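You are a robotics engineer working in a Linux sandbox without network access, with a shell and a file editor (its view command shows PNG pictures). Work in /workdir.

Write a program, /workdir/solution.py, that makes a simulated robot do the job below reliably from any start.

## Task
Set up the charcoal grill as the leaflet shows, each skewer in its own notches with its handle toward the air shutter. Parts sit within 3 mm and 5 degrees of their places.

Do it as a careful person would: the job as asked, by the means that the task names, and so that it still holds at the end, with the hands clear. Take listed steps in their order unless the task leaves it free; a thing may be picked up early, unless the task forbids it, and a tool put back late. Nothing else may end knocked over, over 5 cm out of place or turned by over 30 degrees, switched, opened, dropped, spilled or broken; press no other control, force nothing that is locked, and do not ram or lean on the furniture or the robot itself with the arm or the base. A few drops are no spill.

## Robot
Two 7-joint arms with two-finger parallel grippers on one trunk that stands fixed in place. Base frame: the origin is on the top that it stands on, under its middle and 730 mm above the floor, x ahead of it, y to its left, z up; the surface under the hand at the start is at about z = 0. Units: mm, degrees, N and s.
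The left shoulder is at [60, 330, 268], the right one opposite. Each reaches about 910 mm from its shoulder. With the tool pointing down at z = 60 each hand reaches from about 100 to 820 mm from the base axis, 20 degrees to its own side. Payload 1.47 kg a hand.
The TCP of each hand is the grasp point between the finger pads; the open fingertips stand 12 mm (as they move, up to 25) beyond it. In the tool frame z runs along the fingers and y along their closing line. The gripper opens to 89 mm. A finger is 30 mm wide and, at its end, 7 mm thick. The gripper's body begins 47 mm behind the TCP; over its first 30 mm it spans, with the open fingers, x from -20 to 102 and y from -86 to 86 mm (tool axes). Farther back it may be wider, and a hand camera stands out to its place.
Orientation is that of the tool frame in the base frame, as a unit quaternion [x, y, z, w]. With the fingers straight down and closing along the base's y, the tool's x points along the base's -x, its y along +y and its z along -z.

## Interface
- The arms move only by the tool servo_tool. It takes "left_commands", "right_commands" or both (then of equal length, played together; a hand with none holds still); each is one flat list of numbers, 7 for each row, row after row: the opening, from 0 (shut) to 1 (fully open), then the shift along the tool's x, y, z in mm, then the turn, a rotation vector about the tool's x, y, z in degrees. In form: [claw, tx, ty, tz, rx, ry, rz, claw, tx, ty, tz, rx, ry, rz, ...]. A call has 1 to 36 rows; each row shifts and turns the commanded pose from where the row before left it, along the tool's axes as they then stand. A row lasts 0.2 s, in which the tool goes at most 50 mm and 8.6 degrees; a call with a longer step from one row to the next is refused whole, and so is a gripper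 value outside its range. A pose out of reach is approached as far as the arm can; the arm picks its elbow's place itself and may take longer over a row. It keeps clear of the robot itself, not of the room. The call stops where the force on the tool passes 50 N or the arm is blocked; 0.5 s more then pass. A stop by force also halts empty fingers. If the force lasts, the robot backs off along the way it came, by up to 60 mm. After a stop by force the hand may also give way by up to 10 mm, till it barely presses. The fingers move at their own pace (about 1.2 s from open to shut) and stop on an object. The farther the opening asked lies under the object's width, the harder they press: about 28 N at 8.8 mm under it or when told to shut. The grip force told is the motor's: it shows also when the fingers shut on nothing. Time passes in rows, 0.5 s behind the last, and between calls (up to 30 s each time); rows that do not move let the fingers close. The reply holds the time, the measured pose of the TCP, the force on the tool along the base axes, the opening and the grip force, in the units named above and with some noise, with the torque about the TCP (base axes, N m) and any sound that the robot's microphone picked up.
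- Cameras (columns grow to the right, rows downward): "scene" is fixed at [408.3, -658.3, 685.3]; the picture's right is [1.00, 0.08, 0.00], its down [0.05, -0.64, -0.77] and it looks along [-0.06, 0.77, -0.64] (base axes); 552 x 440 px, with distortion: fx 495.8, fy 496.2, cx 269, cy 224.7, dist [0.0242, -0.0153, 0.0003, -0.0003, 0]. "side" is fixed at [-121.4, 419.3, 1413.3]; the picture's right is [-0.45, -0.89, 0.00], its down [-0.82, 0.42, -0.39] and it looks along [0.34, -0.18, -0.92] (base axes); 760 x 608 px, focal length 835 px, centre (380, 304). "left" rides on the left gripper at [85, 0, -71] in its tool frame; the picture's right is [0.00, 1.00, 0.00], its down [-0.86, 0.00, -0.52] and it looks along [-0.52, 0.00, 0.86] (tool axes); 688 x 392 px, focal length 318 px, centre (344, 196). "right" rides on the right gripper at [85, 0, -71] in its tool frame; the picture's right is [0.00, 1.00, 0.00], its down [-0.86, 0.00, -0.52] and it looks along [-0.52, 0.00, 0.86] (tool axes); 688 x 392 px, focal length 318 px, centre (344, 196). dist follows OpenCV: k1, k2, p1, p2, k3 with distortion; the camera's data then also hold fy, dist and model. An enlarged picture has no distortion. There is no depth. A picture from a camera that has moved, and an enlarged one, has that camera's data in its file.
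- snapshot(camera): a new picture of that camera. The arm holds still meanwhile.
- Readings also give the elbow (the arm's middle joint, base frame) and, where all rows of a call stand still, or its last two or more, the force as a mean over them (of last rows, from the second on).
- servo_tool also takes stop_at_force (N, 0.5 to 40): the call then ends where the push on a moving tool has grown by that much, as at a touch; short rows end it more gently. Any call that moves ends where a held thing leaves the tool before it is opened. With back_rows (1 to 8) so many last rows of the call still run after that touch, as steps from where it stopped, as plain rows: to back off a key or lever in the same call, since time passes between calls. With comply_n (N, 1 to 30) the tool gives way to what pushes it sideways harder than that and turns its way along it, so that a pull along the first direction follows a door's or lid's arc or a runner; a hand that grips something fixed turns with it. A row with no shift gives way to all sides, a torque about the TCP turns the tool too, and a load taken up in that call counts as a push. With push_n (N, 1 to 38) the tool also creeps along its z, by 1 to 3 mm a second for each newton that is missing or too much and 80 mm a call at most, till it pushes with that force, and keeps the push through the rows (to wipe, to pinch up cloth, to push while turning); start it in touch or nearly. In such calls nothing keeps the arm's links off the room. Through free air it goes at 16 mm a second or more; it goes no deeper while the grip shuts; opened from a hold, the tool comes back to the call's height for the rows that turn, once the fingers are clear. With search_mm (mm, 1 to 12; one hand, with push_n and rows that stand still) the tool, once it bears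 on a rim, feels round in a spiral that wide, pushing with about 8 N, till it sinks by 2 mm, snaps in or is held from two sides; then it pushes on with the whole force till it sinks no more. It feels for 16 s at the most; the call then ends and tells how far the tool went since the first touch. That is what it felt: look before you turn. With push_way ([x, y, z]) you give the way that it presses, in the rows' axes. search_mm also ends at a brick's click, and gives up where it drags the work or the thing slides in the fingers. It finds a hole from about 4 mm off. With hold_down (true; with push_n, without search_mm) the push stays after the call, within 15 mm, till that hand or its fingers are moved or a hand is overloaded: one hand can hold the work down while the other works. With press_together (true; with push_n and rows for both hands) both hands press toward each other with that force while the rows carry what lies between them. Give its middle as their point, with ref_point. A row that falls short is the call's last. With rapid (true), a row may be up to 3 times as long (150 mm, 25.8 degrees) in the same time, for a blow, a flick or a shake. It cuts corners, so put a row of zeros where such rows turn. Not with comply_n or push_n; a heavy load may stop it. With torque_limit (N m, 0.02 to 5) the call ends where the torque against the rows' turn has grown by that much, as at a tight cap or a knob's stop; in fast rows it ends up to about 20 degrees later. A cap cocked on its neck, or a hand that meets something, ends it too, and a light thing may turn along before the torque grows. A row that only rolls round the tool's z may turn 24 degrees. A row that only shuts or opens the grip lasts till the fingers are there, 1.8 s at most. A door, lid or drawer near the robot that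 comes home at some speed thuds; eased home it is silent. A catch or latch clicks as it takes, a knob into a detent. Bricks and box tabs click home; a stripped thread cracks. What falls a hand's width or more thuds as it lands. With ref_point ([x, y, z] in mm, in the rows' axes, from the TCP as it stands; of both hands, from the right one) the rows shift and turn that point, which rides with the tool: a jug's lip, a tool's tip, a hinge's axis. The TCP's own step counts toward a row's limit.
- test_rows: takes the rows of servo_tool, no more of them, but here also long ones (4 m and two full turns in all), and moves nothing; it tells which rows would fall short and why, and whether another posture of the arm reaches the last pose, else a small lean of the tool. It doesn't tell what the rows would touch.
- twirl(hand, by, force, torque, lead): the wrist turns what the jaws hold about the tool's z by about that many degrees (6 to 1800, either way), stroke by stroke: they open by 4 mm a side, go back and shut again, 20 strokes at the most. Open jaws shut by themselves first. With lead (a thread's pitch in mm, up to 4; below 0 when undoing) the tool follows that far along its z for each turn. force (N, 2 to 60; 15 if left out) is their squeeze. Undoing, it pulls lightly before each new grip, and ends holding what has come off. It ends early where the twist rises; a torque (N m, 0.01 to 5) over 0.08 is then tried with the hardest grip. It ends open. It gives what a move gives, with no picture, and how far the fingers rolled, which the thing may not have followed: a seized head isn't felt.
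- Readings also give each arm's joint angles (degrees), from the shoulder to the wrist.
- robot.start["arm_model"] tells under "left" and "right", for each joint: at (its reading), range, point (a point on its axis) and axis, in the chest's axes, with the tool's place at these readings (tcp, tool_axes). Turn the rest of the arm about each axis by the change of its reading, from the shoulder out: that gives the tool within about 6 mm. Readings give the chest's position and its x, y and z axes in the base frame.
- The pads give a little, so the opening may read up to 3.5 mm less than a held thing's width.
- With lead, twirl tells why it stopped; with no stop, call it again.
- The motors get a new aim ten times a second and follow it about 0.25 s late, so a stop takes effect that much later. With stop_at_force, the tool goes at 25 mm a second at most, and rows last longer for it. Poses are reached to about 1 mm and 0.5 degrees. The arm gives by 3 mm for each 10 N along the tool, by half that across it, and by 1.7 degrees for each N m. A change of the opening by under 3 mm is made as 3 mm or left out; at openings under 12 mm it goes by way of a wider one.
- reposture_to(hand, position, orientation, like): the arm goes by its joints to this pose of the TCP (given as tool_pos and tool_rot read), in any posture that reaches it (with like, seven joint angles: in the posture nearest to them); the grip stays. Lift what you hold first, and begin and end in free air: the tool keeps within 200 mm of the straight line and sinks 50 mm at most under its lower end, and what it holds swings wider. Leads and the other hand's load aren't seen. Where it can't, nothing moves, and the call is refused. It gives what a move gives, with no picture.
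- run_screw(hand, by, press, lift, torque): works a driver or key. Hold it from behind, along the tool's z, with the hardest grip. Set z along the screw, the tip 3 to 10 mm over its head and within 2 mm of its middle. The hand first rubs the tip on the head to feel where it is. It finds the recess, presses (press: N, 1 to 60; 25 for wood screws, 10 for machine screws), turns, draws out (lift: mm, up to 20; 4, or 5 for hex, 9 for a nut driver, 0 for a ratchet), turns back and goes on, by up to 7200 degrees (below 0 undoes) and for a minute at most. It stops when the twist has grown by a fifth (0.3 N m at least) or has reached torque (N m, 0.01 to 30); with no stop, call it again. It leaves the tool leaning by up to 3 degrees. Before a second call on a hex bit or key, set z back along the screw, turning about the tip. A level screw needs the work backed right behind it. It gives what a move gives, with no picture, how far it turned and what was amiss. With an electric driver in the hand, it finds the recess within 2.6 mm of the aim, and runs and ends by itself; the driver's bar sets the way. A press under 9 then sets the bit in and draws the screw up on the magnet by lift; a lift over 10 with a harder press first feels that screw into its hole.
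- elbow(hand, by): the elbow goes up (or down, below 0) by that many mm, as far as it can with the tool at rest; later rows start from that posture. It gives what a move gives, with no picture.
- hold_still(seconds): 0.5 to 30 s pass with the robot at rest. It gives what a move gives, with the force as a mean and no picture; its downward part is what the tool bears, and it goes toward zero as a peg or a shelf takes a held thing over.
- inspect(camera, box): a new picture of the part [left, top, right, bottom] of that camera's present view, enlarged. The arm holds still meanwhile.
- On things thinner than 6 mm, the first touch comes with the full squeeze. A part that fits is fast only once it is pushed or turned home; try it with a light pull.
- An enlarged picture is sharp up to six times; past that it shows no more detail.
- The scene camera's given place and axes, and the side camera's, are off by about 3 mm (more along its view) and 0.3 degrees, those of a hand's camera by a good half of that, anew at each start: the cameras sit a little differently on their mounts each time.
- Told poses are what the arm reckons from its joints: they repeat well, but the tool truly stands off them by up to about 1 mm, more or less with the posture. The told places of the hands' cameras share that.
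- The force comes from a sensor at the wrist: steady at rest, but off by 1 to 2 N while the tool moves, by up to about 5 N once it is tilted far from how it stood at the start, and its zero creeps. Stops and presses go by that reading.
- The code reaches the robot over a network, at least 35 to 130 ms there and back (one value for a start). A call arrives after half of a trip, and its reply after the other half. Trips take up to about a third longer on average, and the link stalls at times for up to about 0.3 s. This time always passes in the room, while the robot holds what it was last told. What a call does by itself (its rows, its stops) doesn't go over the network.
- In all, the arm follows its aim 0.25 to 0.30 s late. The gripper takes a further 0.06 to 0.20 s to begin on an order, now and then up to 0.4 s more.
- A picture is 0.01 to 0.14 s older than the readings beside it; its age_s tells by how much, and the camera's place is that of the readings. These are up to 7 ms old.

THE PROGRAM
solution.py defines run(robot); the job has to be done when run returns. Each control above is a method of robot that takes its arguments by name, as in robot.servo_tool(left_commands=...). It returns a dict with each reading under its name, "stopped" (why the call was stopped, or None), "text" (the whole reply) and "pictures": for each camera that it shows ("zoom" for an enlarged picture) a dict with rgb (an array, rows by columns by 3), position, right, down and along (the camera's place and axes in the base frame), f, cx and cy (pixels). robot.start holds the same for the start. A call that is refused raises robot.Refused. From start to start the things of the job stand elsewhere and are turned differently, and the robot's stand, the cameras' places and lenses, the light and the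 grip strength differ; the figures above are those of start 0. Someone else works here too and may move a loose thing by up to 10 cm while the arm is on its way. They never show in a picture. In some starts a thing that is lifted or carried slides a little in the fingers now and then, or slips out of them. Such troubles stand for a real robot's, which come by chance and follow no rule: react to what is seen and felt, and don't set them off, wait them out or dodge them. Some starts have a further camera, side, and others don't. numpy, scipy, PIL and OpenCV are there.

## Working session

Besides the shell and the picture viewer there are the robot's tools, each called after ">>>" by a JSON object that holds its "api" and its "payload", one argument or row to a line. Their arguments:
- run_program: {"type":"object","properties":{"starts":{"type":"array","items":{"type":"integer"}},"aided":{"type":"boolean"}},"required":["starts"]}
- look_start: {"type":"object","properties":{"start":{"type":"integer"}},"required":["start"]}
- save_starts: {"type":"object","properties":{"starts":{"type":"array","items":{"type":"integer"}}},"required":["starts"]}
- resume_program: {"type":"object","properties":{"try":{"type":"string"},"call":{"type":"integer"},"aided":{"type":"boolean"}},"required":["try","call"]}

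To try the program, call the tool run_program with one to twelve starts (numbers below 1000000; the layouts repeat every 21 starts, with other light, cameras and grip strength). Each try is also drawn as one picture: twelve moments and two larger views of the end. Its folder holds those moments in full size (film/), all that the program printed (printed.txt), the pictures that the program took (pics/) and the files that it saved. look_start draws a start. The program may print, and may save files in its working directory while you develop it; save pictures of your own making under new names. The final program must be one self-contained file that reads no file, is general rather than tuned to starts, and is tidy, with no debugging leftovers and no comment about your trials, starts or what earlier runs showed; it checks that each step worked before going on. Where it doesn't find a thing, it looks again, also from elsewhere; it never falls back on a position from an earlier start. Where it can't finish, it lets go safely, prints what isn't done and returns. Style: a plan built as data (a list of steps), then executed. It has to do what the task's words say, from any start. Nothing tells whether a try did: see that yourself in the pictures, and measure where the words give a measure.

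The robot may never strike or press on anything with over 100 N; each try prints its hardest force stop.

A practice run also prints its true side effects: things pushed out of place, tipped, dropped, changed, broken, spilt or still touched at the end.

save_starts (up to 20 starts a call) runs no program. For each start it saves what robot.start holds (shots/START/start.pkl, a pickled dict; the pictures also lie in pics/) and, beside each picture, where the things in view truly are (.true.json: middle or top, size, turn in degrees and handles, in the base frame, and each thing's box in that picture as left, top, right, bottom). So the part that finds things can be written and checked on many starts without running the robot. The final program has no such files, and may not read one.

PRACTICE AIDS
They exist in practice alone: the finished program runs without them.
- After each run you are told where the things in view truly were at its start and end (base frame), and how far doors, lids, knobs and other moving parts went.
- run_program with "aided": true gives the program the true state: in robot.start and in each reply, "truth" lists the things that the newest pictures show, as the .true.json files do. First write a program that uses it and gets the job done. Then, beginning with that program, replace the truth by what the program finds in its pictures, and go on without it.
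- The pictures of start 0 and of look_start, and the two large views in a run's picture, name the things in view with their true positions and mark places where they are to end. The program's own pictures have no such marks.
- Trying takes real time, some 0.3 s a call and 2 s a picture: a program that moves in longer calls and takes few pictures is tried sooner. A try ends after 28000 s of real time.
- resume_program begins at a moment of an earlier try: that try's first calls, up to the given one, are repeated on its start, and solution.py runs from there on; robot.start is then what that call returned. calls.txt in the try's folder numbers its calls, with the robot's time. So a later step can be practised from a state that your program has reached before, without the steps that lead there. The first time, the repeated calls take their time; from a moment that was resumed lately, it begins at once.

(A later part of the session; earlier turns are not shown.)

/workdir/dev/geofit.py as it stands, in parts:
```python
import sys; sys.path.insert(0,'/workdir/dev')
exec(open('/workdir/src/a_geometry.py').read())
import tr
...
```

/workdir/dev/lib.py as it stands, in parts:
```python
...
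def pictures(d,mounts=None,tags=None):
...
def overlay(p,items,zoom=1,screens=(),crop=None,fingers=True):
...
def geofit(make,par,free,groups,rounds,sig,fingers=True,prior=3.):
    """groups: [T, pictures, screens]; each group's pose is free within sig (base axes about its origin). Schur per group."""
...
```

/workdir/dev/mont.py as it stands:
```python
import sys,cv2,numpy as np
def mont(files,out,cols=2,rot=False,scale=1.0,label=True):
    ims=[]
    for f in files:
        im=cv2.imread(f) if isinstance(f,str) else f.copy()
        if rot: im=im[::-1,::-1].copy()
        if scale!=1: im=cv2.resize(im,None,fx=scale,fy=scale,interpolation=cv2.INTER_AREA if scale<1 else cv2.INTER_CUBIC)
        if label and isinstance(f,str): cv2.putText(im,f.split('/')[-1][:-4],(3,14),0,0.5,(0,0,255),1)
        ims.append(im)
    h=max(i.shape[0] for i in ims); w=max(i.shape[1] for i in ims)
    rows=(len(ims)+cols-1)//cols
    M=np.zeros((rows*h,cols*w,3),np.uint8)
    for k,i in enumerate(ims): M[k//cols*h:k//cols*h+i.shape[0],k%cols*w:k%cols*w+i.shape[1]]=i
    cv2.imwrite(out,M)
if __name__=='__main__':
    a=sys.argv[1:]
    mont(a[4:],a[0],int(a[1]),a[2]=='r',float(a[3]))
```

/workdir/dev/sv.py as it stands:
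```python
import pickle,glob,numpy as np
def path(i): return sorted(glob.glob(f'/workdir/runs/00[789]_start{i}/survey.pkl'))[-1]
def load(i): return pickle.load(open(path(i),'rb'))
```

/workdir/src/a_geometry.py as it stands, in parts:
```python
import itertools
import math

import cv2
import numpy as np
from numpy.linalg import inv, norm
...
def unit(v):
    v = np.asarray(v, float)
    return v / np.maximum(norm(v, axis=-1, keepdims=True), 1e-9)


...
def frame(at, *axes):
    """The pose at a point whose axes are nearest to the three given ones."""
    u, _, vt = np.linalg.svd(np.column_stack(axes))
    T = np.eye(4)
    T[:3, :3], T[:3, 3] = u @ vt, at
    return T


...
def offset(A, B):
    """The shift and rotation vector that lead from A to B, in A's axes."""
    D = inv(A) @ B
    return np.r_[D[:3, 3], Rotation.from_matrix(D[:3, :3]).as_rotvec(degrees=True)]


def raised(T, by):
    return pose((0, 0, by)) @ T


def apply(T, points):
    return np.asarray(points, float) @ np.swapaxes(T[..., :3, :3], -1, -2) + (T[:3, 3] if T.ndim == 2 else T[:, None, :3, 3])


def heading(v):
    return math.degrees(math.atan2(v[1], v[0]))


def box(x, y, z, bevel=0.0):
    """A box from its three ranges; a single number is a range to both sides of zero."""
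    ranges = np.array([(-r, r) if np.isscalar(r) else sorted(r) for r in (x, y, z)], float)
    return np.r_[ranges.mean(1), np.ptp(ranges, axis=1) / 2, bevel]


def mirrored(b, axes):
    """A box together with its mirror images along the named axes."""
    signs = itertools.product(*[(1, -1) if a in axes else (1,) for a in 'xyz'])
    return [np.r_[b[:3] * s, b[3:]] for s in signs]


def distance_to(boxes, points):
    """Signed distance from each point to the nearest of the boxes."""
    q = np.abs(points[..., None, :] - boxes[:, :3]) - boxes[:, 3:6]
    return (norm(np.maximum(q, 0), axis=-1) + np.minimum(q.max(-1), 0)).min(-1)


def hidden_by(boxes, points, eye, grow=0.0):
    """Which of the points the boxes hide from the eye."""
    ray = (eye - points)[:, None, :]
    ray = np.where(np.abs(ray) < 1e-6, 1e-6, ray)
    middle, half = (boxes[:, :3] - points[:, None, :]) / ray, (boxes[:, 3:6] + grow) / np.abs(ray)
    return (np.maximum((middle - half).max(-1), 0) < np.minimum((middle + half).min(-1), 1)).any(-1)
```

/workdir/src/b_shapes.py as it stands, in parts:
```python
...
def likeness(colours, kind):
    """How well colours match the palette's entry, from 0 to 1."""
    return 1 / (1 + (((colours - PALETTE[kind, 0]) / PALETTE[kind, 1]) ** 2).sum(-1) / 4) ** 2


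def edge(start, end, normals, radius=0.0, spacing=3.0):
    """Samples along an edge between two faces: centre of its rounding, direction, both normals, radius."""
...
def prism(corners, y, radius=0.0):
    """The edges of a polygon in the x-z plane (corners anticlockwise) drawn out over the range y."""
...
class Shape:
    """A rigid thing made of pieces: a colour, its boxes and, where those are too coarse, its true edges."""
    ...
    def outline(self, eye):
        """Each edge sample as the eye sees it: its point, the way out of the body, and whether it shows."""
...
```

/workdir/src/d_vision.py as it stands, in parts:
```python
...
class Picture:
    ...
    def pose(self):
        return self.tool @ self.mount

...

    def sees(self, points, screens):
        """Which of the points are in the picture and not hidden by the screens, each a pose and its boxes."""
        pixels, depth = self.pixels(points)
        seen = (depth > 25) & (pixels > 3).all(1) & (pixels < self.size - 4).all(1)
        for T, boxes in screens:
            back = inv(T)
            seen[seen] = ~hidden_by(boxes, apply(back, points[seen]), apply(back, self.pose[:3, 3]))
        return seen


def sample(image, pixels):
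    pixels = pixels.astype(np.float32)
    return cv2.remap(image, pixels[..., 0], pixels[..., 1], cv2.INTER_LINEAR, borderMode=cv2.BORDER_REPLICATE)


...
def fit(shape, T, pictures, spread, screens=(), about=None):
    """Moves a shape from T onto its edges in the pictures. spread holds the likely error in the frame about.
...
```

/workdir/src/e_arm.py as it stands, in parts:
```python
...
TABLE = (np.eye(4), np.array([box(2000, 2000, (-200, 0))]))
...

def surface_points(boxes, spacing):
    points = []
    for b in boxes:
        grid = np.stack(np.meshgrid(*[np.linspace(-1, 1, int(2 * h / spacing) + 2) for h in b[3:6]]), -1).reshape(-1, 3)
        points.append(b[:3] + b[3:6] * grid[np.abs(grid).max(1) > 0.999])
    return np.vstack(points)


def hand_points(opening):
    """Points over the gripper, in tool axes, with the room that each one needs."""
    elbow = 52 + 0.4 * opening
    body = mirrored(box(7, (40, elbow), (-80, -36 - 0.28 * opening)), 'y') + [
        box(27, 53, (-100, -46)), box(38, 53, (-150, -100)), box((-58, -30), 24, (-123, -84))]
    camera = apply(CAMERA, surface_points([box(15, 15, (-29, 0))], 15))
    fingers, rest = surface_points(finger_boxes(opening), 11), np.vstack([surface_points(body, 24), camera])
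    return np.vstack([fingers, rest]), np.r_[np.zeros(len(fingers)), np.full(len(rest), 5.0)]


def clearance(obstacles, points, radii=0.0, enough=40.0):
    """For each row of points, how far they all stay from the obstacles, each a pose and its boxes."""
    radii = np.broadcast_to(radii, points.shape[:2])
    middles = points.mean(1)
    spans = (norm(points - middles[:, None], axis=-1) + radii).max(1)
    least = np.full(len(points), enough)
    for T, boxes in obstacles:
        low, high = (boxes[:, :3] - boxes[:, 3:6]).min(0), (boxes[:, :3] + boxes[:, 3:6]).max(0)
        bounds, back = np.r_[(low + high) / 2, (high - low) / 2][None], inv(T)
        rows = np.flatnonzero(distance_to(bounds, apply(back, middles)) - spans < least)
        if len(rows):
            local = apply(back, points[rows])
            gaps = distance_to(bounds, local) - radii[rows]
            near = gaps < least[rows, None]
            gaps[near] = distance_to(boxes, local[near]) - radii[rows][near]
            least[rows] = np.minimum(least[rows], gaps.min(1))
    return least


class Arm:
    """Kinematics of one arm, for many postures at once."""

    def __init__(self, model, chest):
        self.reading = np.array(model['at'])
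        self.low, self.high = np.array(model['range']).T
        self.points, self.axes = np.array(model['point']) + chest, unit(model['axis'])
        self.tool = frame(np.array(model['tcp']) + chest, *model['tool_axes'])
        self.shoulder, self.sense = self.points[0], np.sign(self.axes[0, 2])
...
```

View /workdir/v/m.png

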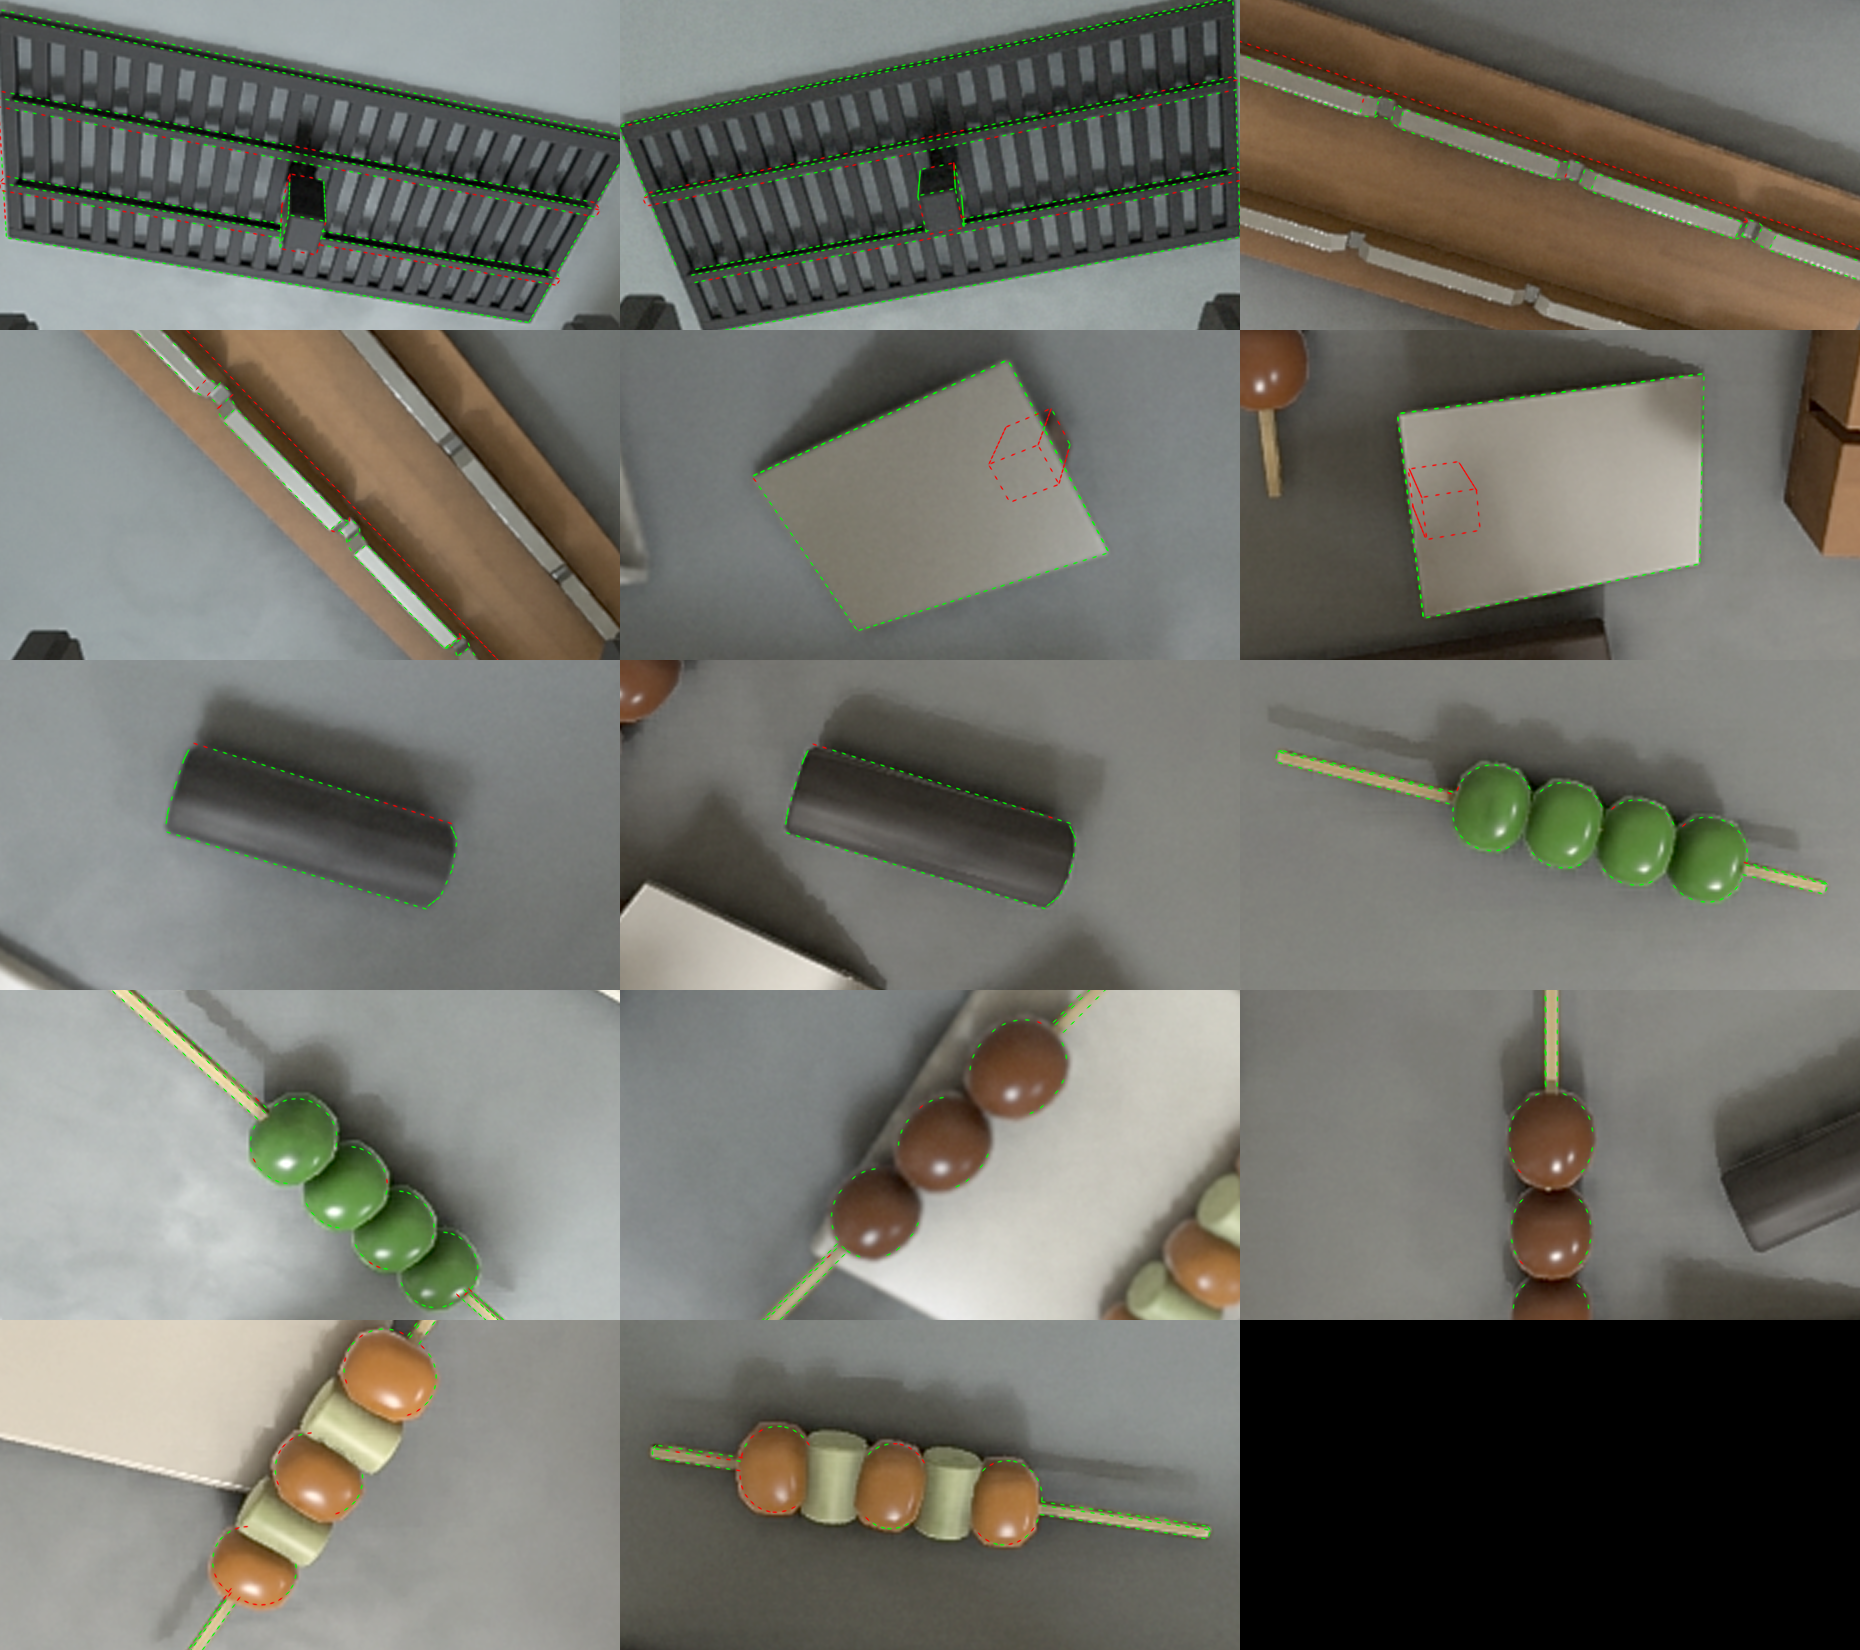

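```bash
cd /workdir; cat > src/c_things.py <<'E'


# ---------------------------------------------------------------- the things of the job

X, Y, Z = np.eye(3)
AS_IS, HALF_TURN = pose(), pose(z=180)


def front_panel(x0, x1, z0, z1):
    """The edges of a label or an opening on the grill's front wall."""
    corners = np.array([(x0, -67.8, z0), (x1, -67.8, z0), (x1, -67.8, z1), (x0, -67.8, z1)])
    return np.vstack([edge(corners[i - 1], corners[i], (-Y, out)) for i, out in enumerate((-X, -Z, X, Z))])


def grill_shape():
    walls = mirrored(box(135, (49.4, 67.5), (14, 112.2), 1.5), 'y') + mirrored(box((116.8, 135), 52, (14, 112.2), 1.5), 'x')
    ledges = mirrored(box((102.7, 119), 52, (35, 66), 1.5), 'x')
    brackets = [b for x, y in (((108, 126), (51, 55.1)), ((108, 126), (62, 66.1)), ((126, 131.5), (51, 66.1)))
                for b in mirrored(box(x, y, (112.2, 122.6), 1), 'xy')]
    guides = mirrored(box((23.8, 37.1), (-76.2, -72.5), (14, 62), 1), 'x') + mirrored(box((32.8, 37.1), (-72.5, -67.5), (14, 62), 1), 'x')
    return Shape(('clay', walls + ledges + [box(119, 52, (14, 35))]), ('umber', [box(150, (-90, 82), (3, 14), 1.5)]),
                 ('steel', brackets + guides), ('iron', [], front_panel(-21, 21, 37.8, 59.2)),
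                 ('white', [], front_panel(58, 118, 41.3, 92.3), front_panel(-118, -58, 41.3, 92.3)))


def grate_shape():
    slits = [edge(np.array([x + 2.6 * side, y0, 6]), np.array([x + 2.6 * side, y1, 6]), (Z, -side * X), spacing=15)
             for x in np.linspace(-106.8, 106.8, 20) for side in (1, -1) for y0, y1 in ((-40, -22), (-10, 10), (22, 40))
             if abs(x) > 10]
    return Shape(('iron', [box(114.8, 47.4, (0, 6), 0.8), box(7, 8, (6, 32), 1)] + mirrored(box(109, (16, 20), (6, 11), 0.8), 'y')),
                 ('iron', [], *slits))


def rail_shape():
    notch = ((6.4, 24), (2.6, 20), (2.6, 16), (-2.6, 16), (-2.6, 20), (-6.4, 24))
    corners = [(-125, 0), (125, 0), (125, 24), *((at + x, z) for at in (65, 0, -65) for x, z in notch), (-125, 24)]
    teeth = mirrored(box((5, 60), 3, (16, 24), 0.4), 'x') + mirrored(box((70, 125), 3, (16, 24), 0.4), 'x')
    return Shape(('steel', teeth + [box(125, 3, (0, 16), 0.4)], prism(corners, (-3, 3), 0.4)))


def charcoal_shape():
    turns = np.radians(np.arange(22.5, 360, 45))
    return Shape(('coal', [box(13, 42, 13, 9)], prism(14.07 * np.c_[np.cos(turns), np.sin(turns)], (-42.2, 42.2), 3)),
                 bulk=[box(8, 40.5, 8)])


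def skewer_shape(food, middles, radius, half_length, *between):
    pieces = [box(radius, (y - half_length, y + half_length), radius, min(radius, half_length) - 0.3) for y in middles]
    return Shape((food, pieces), ('bamboo', [box(1.7, (-100, 72), 1.7, 0.6)]), *between, bulk=[box(6, 40, 6)])


def slotted_shape(length, height, floor, lands):
    return Shape(('wood', [box(length, y, (floor, height), 0.8) for y in lands] + [box(length, lands[-1][1], (0, floor), 0.8)]))


def grasp(tips, closing, pointing, tilt=0.0):
    """The pose of the fingertips' middle on a part: the tool's y is closing and its z, tilted about y, is pointing."""
    return frame(tips, np.cross(closing, pointing), closing, pointing) @ pose(y=tilt)


@dataclass(eq=False)
class Kind:
    shape: Shape
    rests: tuple = (AS_IS,)         # how it may lie on a flat surface
    twins: tuple = (AS_IS,)         # poses in which it looks and works the same
    wobble: tuple = (0.1, 0.1)      # likely tilt about x and y of that surface, degrees
    loose: bool = False             # it may lie on other things


def skewer_kind(*food):
    return Kind(skewer_shape(*food), tuple(pose((0, 0, 13), x=tilt) for tilt in (0, 10, -10)), wobble=(3, 0.01), loose=True)


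GRILL = Kind(grill_shape())
LEAFLET = Kind(Shape(('white', [box(210, (0, 327), (-2, 0))]), bulk=[box(209, (40, 326), (-45, -2))]), (pose(x=54),))
HOLDER = Kind(slotted_shape(125, 17, 8, ((-45, -27.6), (-20.4, 20.4), (27.6, 45))), twins=(AS_IS, HALF_TURN))
STAND = Kind(slotted_shape(40, 40, 10, ((-35, -2.3), (2.3, 35))), twins=(AS_IS, HALF_TURN))
PLATE = Kind(Shape(('white', [box(105, 70, (0, 9), 2)])), twins=(AS_IS, HALF_TURN))
GRATE = Kind(grate_shape(), twins=(AS_IS, HALF_TURN), wobble=(0.5, 0.3), loose=True)
RAIL = Kind(rail_shape(), twins=(AS_IS, HALF_TURN), wobble=(0.5, 0.2), loose=True)
CHARCOAL = Kind(charcoal_shape(), (pose((0, 0, 13)),), (AS_IS, HALF_TURN), (1, 0.01), True)
SHUTTER = Kind(Shape(('steel', [box(32, 1.5, (0, 92), 0.4)]), ('meat', [box(7, (-24.5, -1.5), (74, 88), 1.5)])),
               (pose((0, 44, 1.4), x=72.8),), wobble=(1, 1), loose=True)
CHICKEN = skewer_kind('chicken', (-35.2, 0, 35.2), 13.1, 10.6, ('leek', mirrored(box(9, (10.5, 24.5), 9, 6.5), 'y'), np.zeros((0, 13))))
PEPPER = skewer_kind('pepper', (-33.8, -11.3, 11.3, 33.8), 13, 11.5)
MEATBALL = skewer_kind('meat', (-30.2, 0, 30.2), 12.5, 14.2)
E
cat > src/d_search.py <<'E'


class Chart:
    """What some pictures show of a region, as maps of edges and colours from above, at any height."""

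    CELL, WAYS = 4, 12

    def __init__(self, pictures, low, high, screens):
        self.pictures, self.screens, self.low = pictures, screens, np.array(low, float)
        xs, ys = (np.arange(a, b, self.CELL) for a, b in zip(low, high))
        self.grid = np.stack(np.meshgrid(xs, ys, [0.0], indexing='ij'), -1)[:, :, 0]
        self.views, self.maps = {}, {}

    def view(self, z):
        """For each picture, how much it counts in each cell at this height, and the colours that it shows there."""
        if z not in self.views:
            points, coarse = self.grid + z * Z, self.grid[1::3, 1::3] + z * Z
            seen = [p.sees(coarse.reshape(-1, 3), [(p.tool, p.fingers), *self.screens]).reshape(coarse.shape[:2]) for p in self.pictures]
            seen = np.array([cv2.resize(np.float32(s), points.shape[1::-1]) for s in seen])
            self.views[z] = seen / (seen.sum(0) + 0.4), [sample(p.colour, p.pixels(points.reshape(-1, 3))[0].reshape(*points.shape[:2], 2)) for p in self.pictures]
        return self.views[z]

    def edges(self, z):
        total = 0
        for picture, weight in zip(self.pictures, self.view(z)[0]):
            pixels, tangents, strengths = picture.edge_pixels
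            points = picture.on_level(pixels, z)
            ways = picture.on_level(pixels + tangents, z) - points
            ways = np.rint(np.arctan2(ways[:, 1], ways[:, 0]) / np.pi * self.WAYS).astype(int) % self.WAYS
            cells = np.rint((points - self.low) / self.CELL).astype(int)
            inside = (cells >= 0).all(1) & (cells < weight.shape).all(1)
            layer = np.zeros((*weight.shape, self.WAYS), np.float32)
            np.maximum.at(layer, (*cells[inside].T, ways[inside]), strengths[inside])
            layer = np.maximum(layer, 0.7 * np.maximum(np.roll(layer, 1, 2), np.roll(layer, -1, 2)))
            total = total + weight[..., None] * np.maximum(layer, 0.7 * cv2.dilate(layer, None))
        return np.moveaxis(total - 0.5 * cv2.blur(total, (9, 9)), 2, 0).copy()

    def map(self, z, what, index):
        """The map of edges that run a given way, or of a colour, at about this height."""
        z = 4 * round(z / 4)
        key = (z, what) if what == 'edge' else (z, what, index)
        if key not in self.maps and what == 'edge':
            self.maps[key] = self.edges(z)
        elif key not in self.maps:
            like = sum(weight * likeness(colours, index) for weight, colours in zip(*self.view(z)))
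            self.maps[key] = np.maximum(like, 0.7 * cv2.dilate(like, None)) if what == 'colour' else like
        return self.maps[key][index] if what == 'edge' else self.maps[key]

    def candidates(self, kind, rest):
        """The best few ground poses for a thing lying as rest, each with its score."""
        marks = top_view(kind.shape, rest)
        size = max(norm(point[:2]) for point, *_ in marks)
        period = 180 if len(kind.twins) > 1 and np.allclose(rest[:3, :3], np.eye(3)) else 360
        yaws = np.linspace(0, period, int(period * np.clip(size / 400, 1 / 6, 1 / 2.5)), endpoint=False)
        rows, columns = self.grid.shape[:2]
        scores = np.zeros((len(yaws), rows, columns), np.float32)
        for score, yaw in zip(scores, yaws):
            turn = pose(z=yaw)[:2, :2] / self.CELL
            for point, what, detail, weight in marks:
                i, j = np.rint(turn @ point[:2]).astype(int)
                index = round((detail + yaw) / 180 * self.WAYS) % self.WAYS if what == 'edge' else detail
                if abs(i) < rows and abs(j) < columns:
                    layer = self.map(point[2], what, index)[max(i, 0):rows + min(i, 0), max(j, 0):columns + min(j, 0)]
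                    score[max(-i, 0):rows + min(-i, 0), max(-j, 0):columns + min(-j, 0)] += weight * layer
        found = []
        for _ in range(6):
            k, i, j = np.unravel_index(scores.argmax(), scores.shape)
            found.append((scores[k, i, j], pose(self.grid[i, j], z=yaws[k])))
            alike = np.abs((yaws - yaws[k] + period / 2) % period - period / 2) < 30
            scores[alike, max(i - 5, 0):i + 6, max(j - 5, 0):j + 6] = -1
        return found


def top_view(shape, T):
    """What to look for from above: (point, 'edge', its heading, weight), (point, 'colour' or 'plain', the colour, weight)."""
    def some(rows, count):
        return np.random.default_rng(0).permutation(np.flatnonzero(rows))[:count]

    eye = apply(inv(T), T[:3, 3] + 2000 * Z)
    points, sides, shows = shape.outline(eye)
    points, sides, ways = apply(T, points), sides @ T[:3, :3].T, shape.edges[:, 3:6] @ T[:3, :3].T
    rows = some(shows & (np.abs(ways[:, 2]) < 0.6), 60)
    marks = [(points[i], 'edge', heading(ways[i]), 1 / len(rows)) for i in rows]
    beside = points + 7 * sides
    rows = some(shows & (np.abs(ways[:, 2]) < 0.6) & ~hidden_by(shape.boxes, apply(inv(T), beside - 300 * Z), eye, 3), 20)
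    marks += [(beside[i], 'plain', shape.box_colours[0], -0.4 / len(rows)) for i in rows]
    solid = shape.cores[:len(shape.box_colours)]
    faces = surface_points(solid - [0, 0, 0, 1.2, 1.2, 1.2, 0], 2 + np.ptp(points, axis=0).max() / 50)
    owners = np.argmin([distance_to(b[None], faces) for b in solid], 0)
    rows = some(~hidden_by(shape.cores, faces + 2 * unit(eye - faces), eye), 30)
    return marks + [(apply(T, faces[i]), 'colour', shape.box_colours[owners[i]], 0.6 / len(rows)) for i in rows]


def find(kind, chart, others, levels=(0,)):
    """The pose in which a thing fits the chart's pictures best, among the others, and how sure that is (0 to 1)."""
    options = [(score, raised(ground, level), rest) for level in levels for rest in kind.rests
               for score, ground in chart.candidates(kind, raised(rest, level))]
    options.sort(key=lambda option: -option[0])
    best, sureness, tried = None, 0.0, 0
    for score, ground, rest in options:
        if tried == 6 or score < 0.6 * sureness:
            break
        if not -5 < clearance([TABLE, *others], apply(ground @ rest, kind.shape.points)[None])[0] < 12:
            continue
        tried += 1
        spread = (2.5, 2.5, 2.5 if kind.loose else 0.5, *kind.wobble, 1.5)
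        T, strength, count = fit(kind.shape, ground @ rest, chart.pictures, spread, others, ground @ pose(rest[2, 3] * Z))
        value = 0.4 * score + strength * count / (count + 15)
        if DEBUG: DEBUG.append((round(float(score), 2), round(float(strength), 2), count, T))
        if value > sureness:
            best, sureness = T, value
    return best, sureness
E
python3 - <<'E'
s=open('src/a_geometry.py').read()
s=s.replace("import math\n","import math\nfrom dataclasses import dataclass\nfrom functools import cached_property\n")
open('src/a_geometry.py','w').write(s)
s=open('src/d_vision.py').read()
s=s.replace('''    def sees(self''','''    def on_level(self, pixels, z):
        """The x and y at which the sight lines through the pixels reach a height."""
        rays = np.c_[(pixels - self.centre) / self.f, np.ones(len(pixels))] @ self.pose[:3, :3].T
        return self.pose[:2, 3] + rays[:, :2] * (z - self.pose[2, 3]) / np.minimum(rays[:, 2:], -0.01)

    @cached_property
    def edge_pixels(self):
        """The pixels on edges, with the edges' directions and strengths."""
        dx, dy = (cv2.Sobel(self.tone, -1, *order) / 4 for order in ((1, 0), (0, 1)))
        xx, yy, xy = ((a * b).sum(-1) for a, b in ((dx, dx), (dy, dy), (dx, dy)))
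        slope, turn = np.sqrt(xx + yy), np.arctan2(2 * xy, xx - yy) / 2
        pixels, normals = np.dstack(np.meshgrid(*map(np.arange, self.size))), np.dstack([np.cos(turn), np.sin(turn)])
        crest = (slope > 8) & (slope >= sample(slope, pixels + normals)) & (slope > sample(slope, pixels - normals))
        return pixels[crest], normals[crest][:, ::-1] * [1, -1], (slope[crest] - 5) / (slope[crest] + 15)

    def sees(self''')
open('src/d_vision.py','w').write(s)
E
cat > dev/t_find.py <<'E'
from lib import *
import lib
mounts=pickle.load(open('dev/mounts.pkl','rb'))
def tp(t):
    n=t['name']; c=t['centre']; B=pose(c,z=t['yaw']); G=pose([*c[:2],0],z=t['yaw'])
    if 'grill' in n: return G@pose([0,4,0])
    if 'leaflet' in n: return G@pose([0,-96.5,0],x=54)
    if n in('rail holder','shutter stand','skewer plate'): return G
    if 'grate' in n: return B@pose([0,0,-16])
    if 'rail' in n: return B@pose([0,0,-12])
    if 'shutter' in n: return pose(c,x=73,z=t['yaw'])@pose([0,11.5,-46])
    if 'charc' in n: return B@pose(z=90)
    return B@pose([0,14,0])
ORDER=[('leaflet',LEAFLET),('clay table grill',GRILL),('rail holder',HOLDER),('shutter stand',STAND),('skewer plate',PLATE),('iron fire grate',GRATE),('pepper skewer',PEPPER),('chicken skewer',CHICKEN),('meatball skewer',MEATBALL),('notched rail',RAIL),('notched rail',RAIL),('charcoal stick',CHARCOAL),('charcoal stick',CHARCOAL),('air shutter',SHUTTER)]
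def err(K,T,ts):
    e=[offset(tp(t)@S,T) for t in ts for S in K.twins]; e=min(e,key=lambda o:norm(o[:3])+abs(o[5])+abs(o[4])); return norm(e[:3]),max(abs(e[5]),abs(e[4]))
if __name__=='__main__':
  for i in map(int,sys.argv[1:]):
    d=sv.load(i); ps=pictures(d,mounts[i],('overview',)); t0=time.time(); known=[]; out=[]; items=[]
    tru=dict(d['truth']); tru['clay table grill']=[t for p in ps for t in p.truth if 'grill' in t['name']][:1]
    for k,(n,K) in enumerate(ORDER):
        if k in(0,1,2): chart=Chart(ps,(20,-720),(760,860),list(known))
        lib.DEBUG=[0]
        T,s=find(K,chart,known,(0,8.5) if K.loose else (0,))
        if T is None: out.append(f'{n[:7]} NONE!!'); continue
        e=err(K,T,tru[n]); bad=e[0]>6 or e[1]>4
        alt=[.4*a+b*c/(c+15) for a,b,c,F in lib.DEBUG[1:] if not any(norm(offset(T@S,F)[:3])<12 and norm(offset(T@S,F)[3:])<15 for S in K.twins)]
        out.append(f'{n[:4]} {s:.2f}/{max(alt+[0]):.2f}'+(f' BAD({e[0]:.0f},{e[1]:.0f})' if bad else f'~{e[0]:.0f}' if e[0]>2.5 else ''))
        known.append((T,K.shape.cores)); items.append((K.shape,T))
    print(i,f'{time.time()-t0:.0f}s',' '.join(out),flush=True)
    mont([overlay(p,items) for p in ps],f'v/f{i}.png',2)
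E
dev/py dev/t_find.py 0 1
```

```text
Traceback (most recent call last):
  File "/workdir/dev/t_find.py", line 1, in <module>
    from lib import *
  File "/workdir/dev/lib.py", line 4, in <module>
    if os.path.exists(_p): exec(compile(open(_p).read(),_p,'exec'))
                           ~~~~^^^^^^^^^^^^^^^^^^^^^^^^^^^^^^^^^^^^
  File "/workdir/src/c_things.py", line 74, in <module>
    GRILL = Kind(grill_shape())
                 ~~~~~~~~~~~^^
  File "/workdir/src/c_things.py", line 21, in grill_shape
    return Shape(('clay', walls + ledges + [box(119, 52, (14, 35))]), ('umber', [box(150, (-90, 82), (3, 14), 1.5)]),
  File "/workdir/src/b_shapes.py", line 74, in __init__
    self.points = surface_points(self.cores, 12)
                  ^^^^^^^^^^^^^^
NameError: name 'surface_points' is not defined
```

```bash
cd /workdir; python3 - <<'E'
s=open('src/e_arm.py').read()
a=s.index("def surface_points"); b=s.index("def hand_points"); sp=s[a:b]; s=s[:a]+s[b:]
a=s.index("def clearance"); b=s.index("class Arm"); cl=s[a:b]; s=s[:a]+s[b:]
open('src/e_arm.py','w').write(s)
g=open('src/a_geometry.py').read().rstrip('\n')+'\n\n\n'+sp+cl.rstrip('\n')+'\n'
open('src/a_geometry.py','w').write(g)
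E
dev/py dev/t_find.py 0 1
```

```text
0 30s leaf 0.35/0.34 BAD(176,142) clay 0.70/0.59 rail 0.55/0.45 shut 0.79/0.50 skew 0.86/0.62~3 iron 0.68/0.59 pepp 0.57/0.49 chic 0.55/0.55~5 meat 0.75/0.65 notc 0.76/0.75 notc 0.78/0.75 BAD(9,0) char 0.64/0.61 char 0.64/0.61 air  0.64/0.44
1 26s leaf 0.29/0.27 BAD(189,145) clay 0.59/0.51 rail 0.54/0.47 shut 0.73/0.48 skew 0.72/0.59 iron 0.59/0.52~3 pepp 0.54/0.48~5 chic 0.54/0.44~3 meat 0.53/0.48 notc 0.73/0.72~3 notc 0.72/0.67 char 0.64/0.47 char 0.64/0.47 air  0.67/0.40
```

View /workdir/v/f0.png

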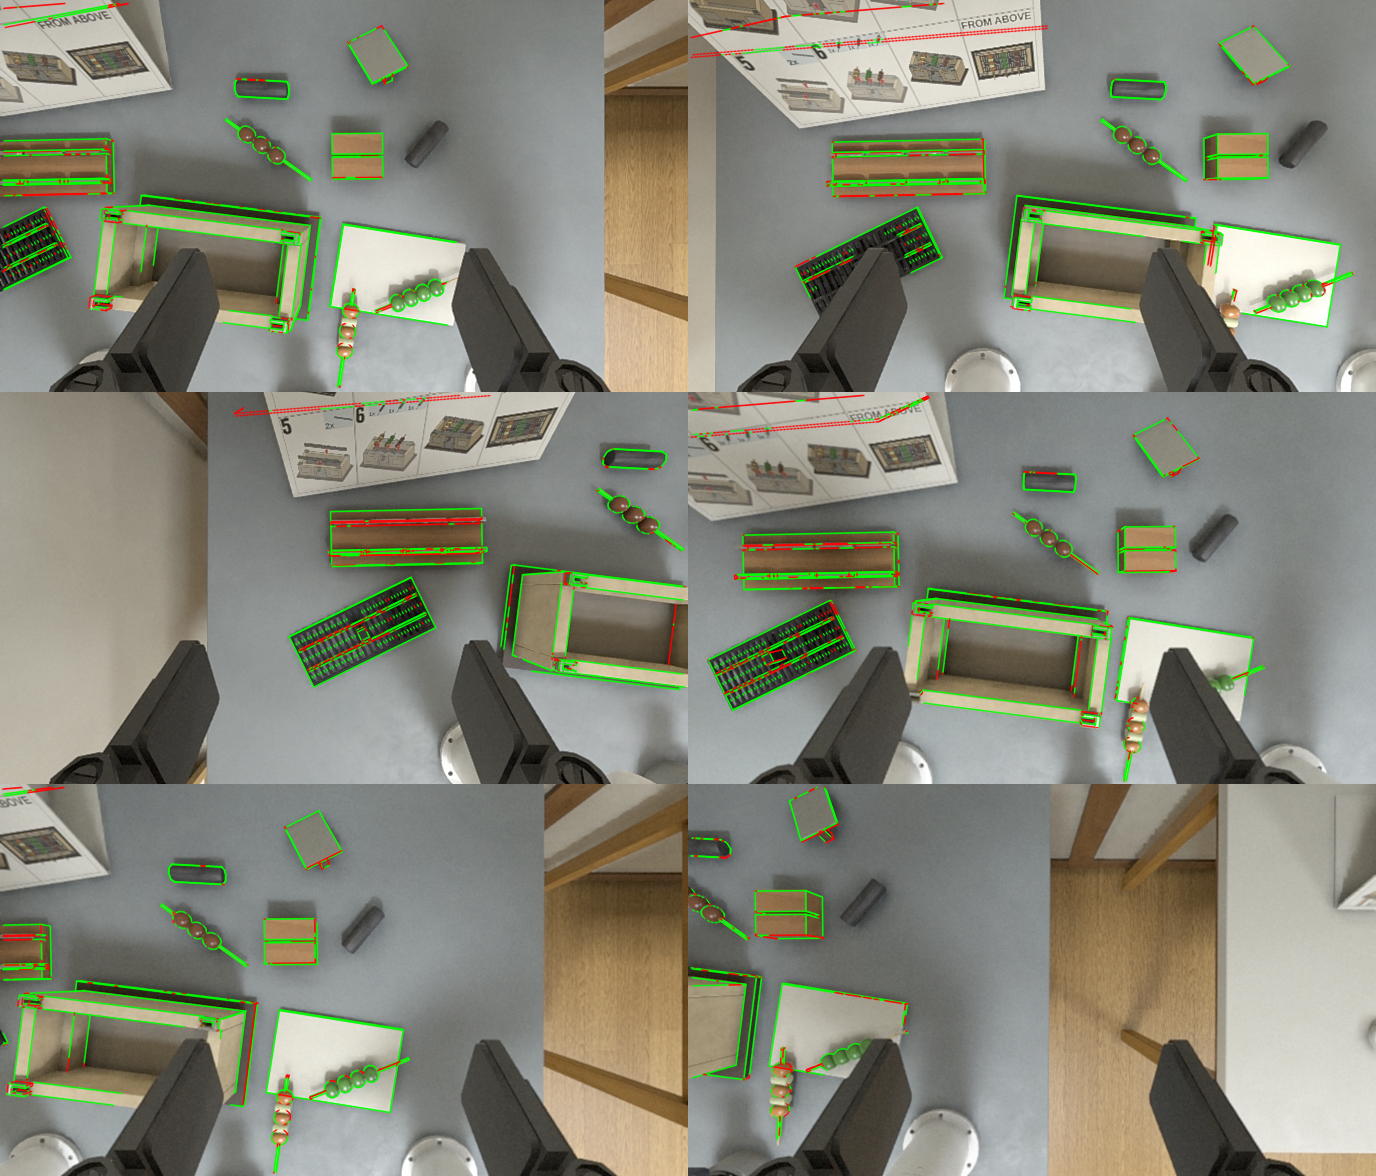

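```bash
cd /workdir; cat > /tmp/a.py <<'E'
from lib import *
from t_find import tp
mounts=pickle.load(open('dev/mounts.pkl','rb'))
def mk(p):
    g=type('o',(),p); S=Shape(('white',[box(g.w,(0,g.l),(-2,0))])); R=pose([0,g.y,g.z],x=g.a)
    for k in (3,6,9): S.edges[:,k:k+3]=S.edges[:,k:k+3]@R[:3,:3].T
    S.edges[:,:3]=apply(R,S.edges[:,:3]); S.cores=np.zeros((0,7)); S.edges=S.edges[(S.edges[:,:3]-R[:3,3])@R[:3,2]>-.1]; return S
par=dict(w=210.2,l=327.2,y=-96.5,z=1,a=54.)
G=[]
for i in range(0,21,2):
    d=sv.load(i); ps=pictures(d,mounts[i],('overview','leaflet','notched rail','grill')); t=d['truth']['leaflet'][0]
    G.append([pose([*t['centre'][:2],0],z=t['yaw']),[p for p in ps if p.hand=='left'],[]])
geofit(mk,par,list(par),G,[6,5,4,3,2,2,1,1,.5],(.5,.5,.1,.01,.01,.4),prior=10)
S=mk(par); mont([overlay(p,[(S,g[0])]) for g in G[1:3] for p in g[1] if p.tag in('overview','leaflet')],'v/m.png',2)
for g in G[:6]:
    p=g[1][1]; P=apply(g[0]@pose([0,-96.5,0],x=54),[[x,y,0] for x in np.linspace(-200,200,20) for y in np.linspace(5,150,20)]); P=P[p.sees(P,[])]
    print(np.percentile(sample(p.colour,p.pixels(P)[0][None])[0],[25,50,75],axis=0).T.ravel())
E
dev/py /tmp/a.py
```

```text
w=210.40(0.08) l=327.20(10.00) y=-96.65(0.16) z=5.23(0.14) a=60.14(0.08)
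quality 0.448 moved mean [-0.02  0.15  0.   -0.   -0.   -0.09] sd [0.53 0.52 0.03 0.   0.   0.19]
[0.34 0.59 0.67 0.03 0.04 0.04 0.02 0.02 0.04]
[0.2  0.53 0.64 0.04 0.05 0.06 0.02 0.03 0.07]
[0.01 0.39 0.57 0.04 0.05 0.07 0.03 0.04 0.09]
[0.09 0.43 0.57 0.04 0.05 0.06 0.03 0.04 0.07]
[0.36 0.64 0.71 0.03 0.04 0.04 0.01 0.02 0.04]
[0.04 0.38 0.56 0.04 0.05 0.07 0.03 0.04 0.08]
```

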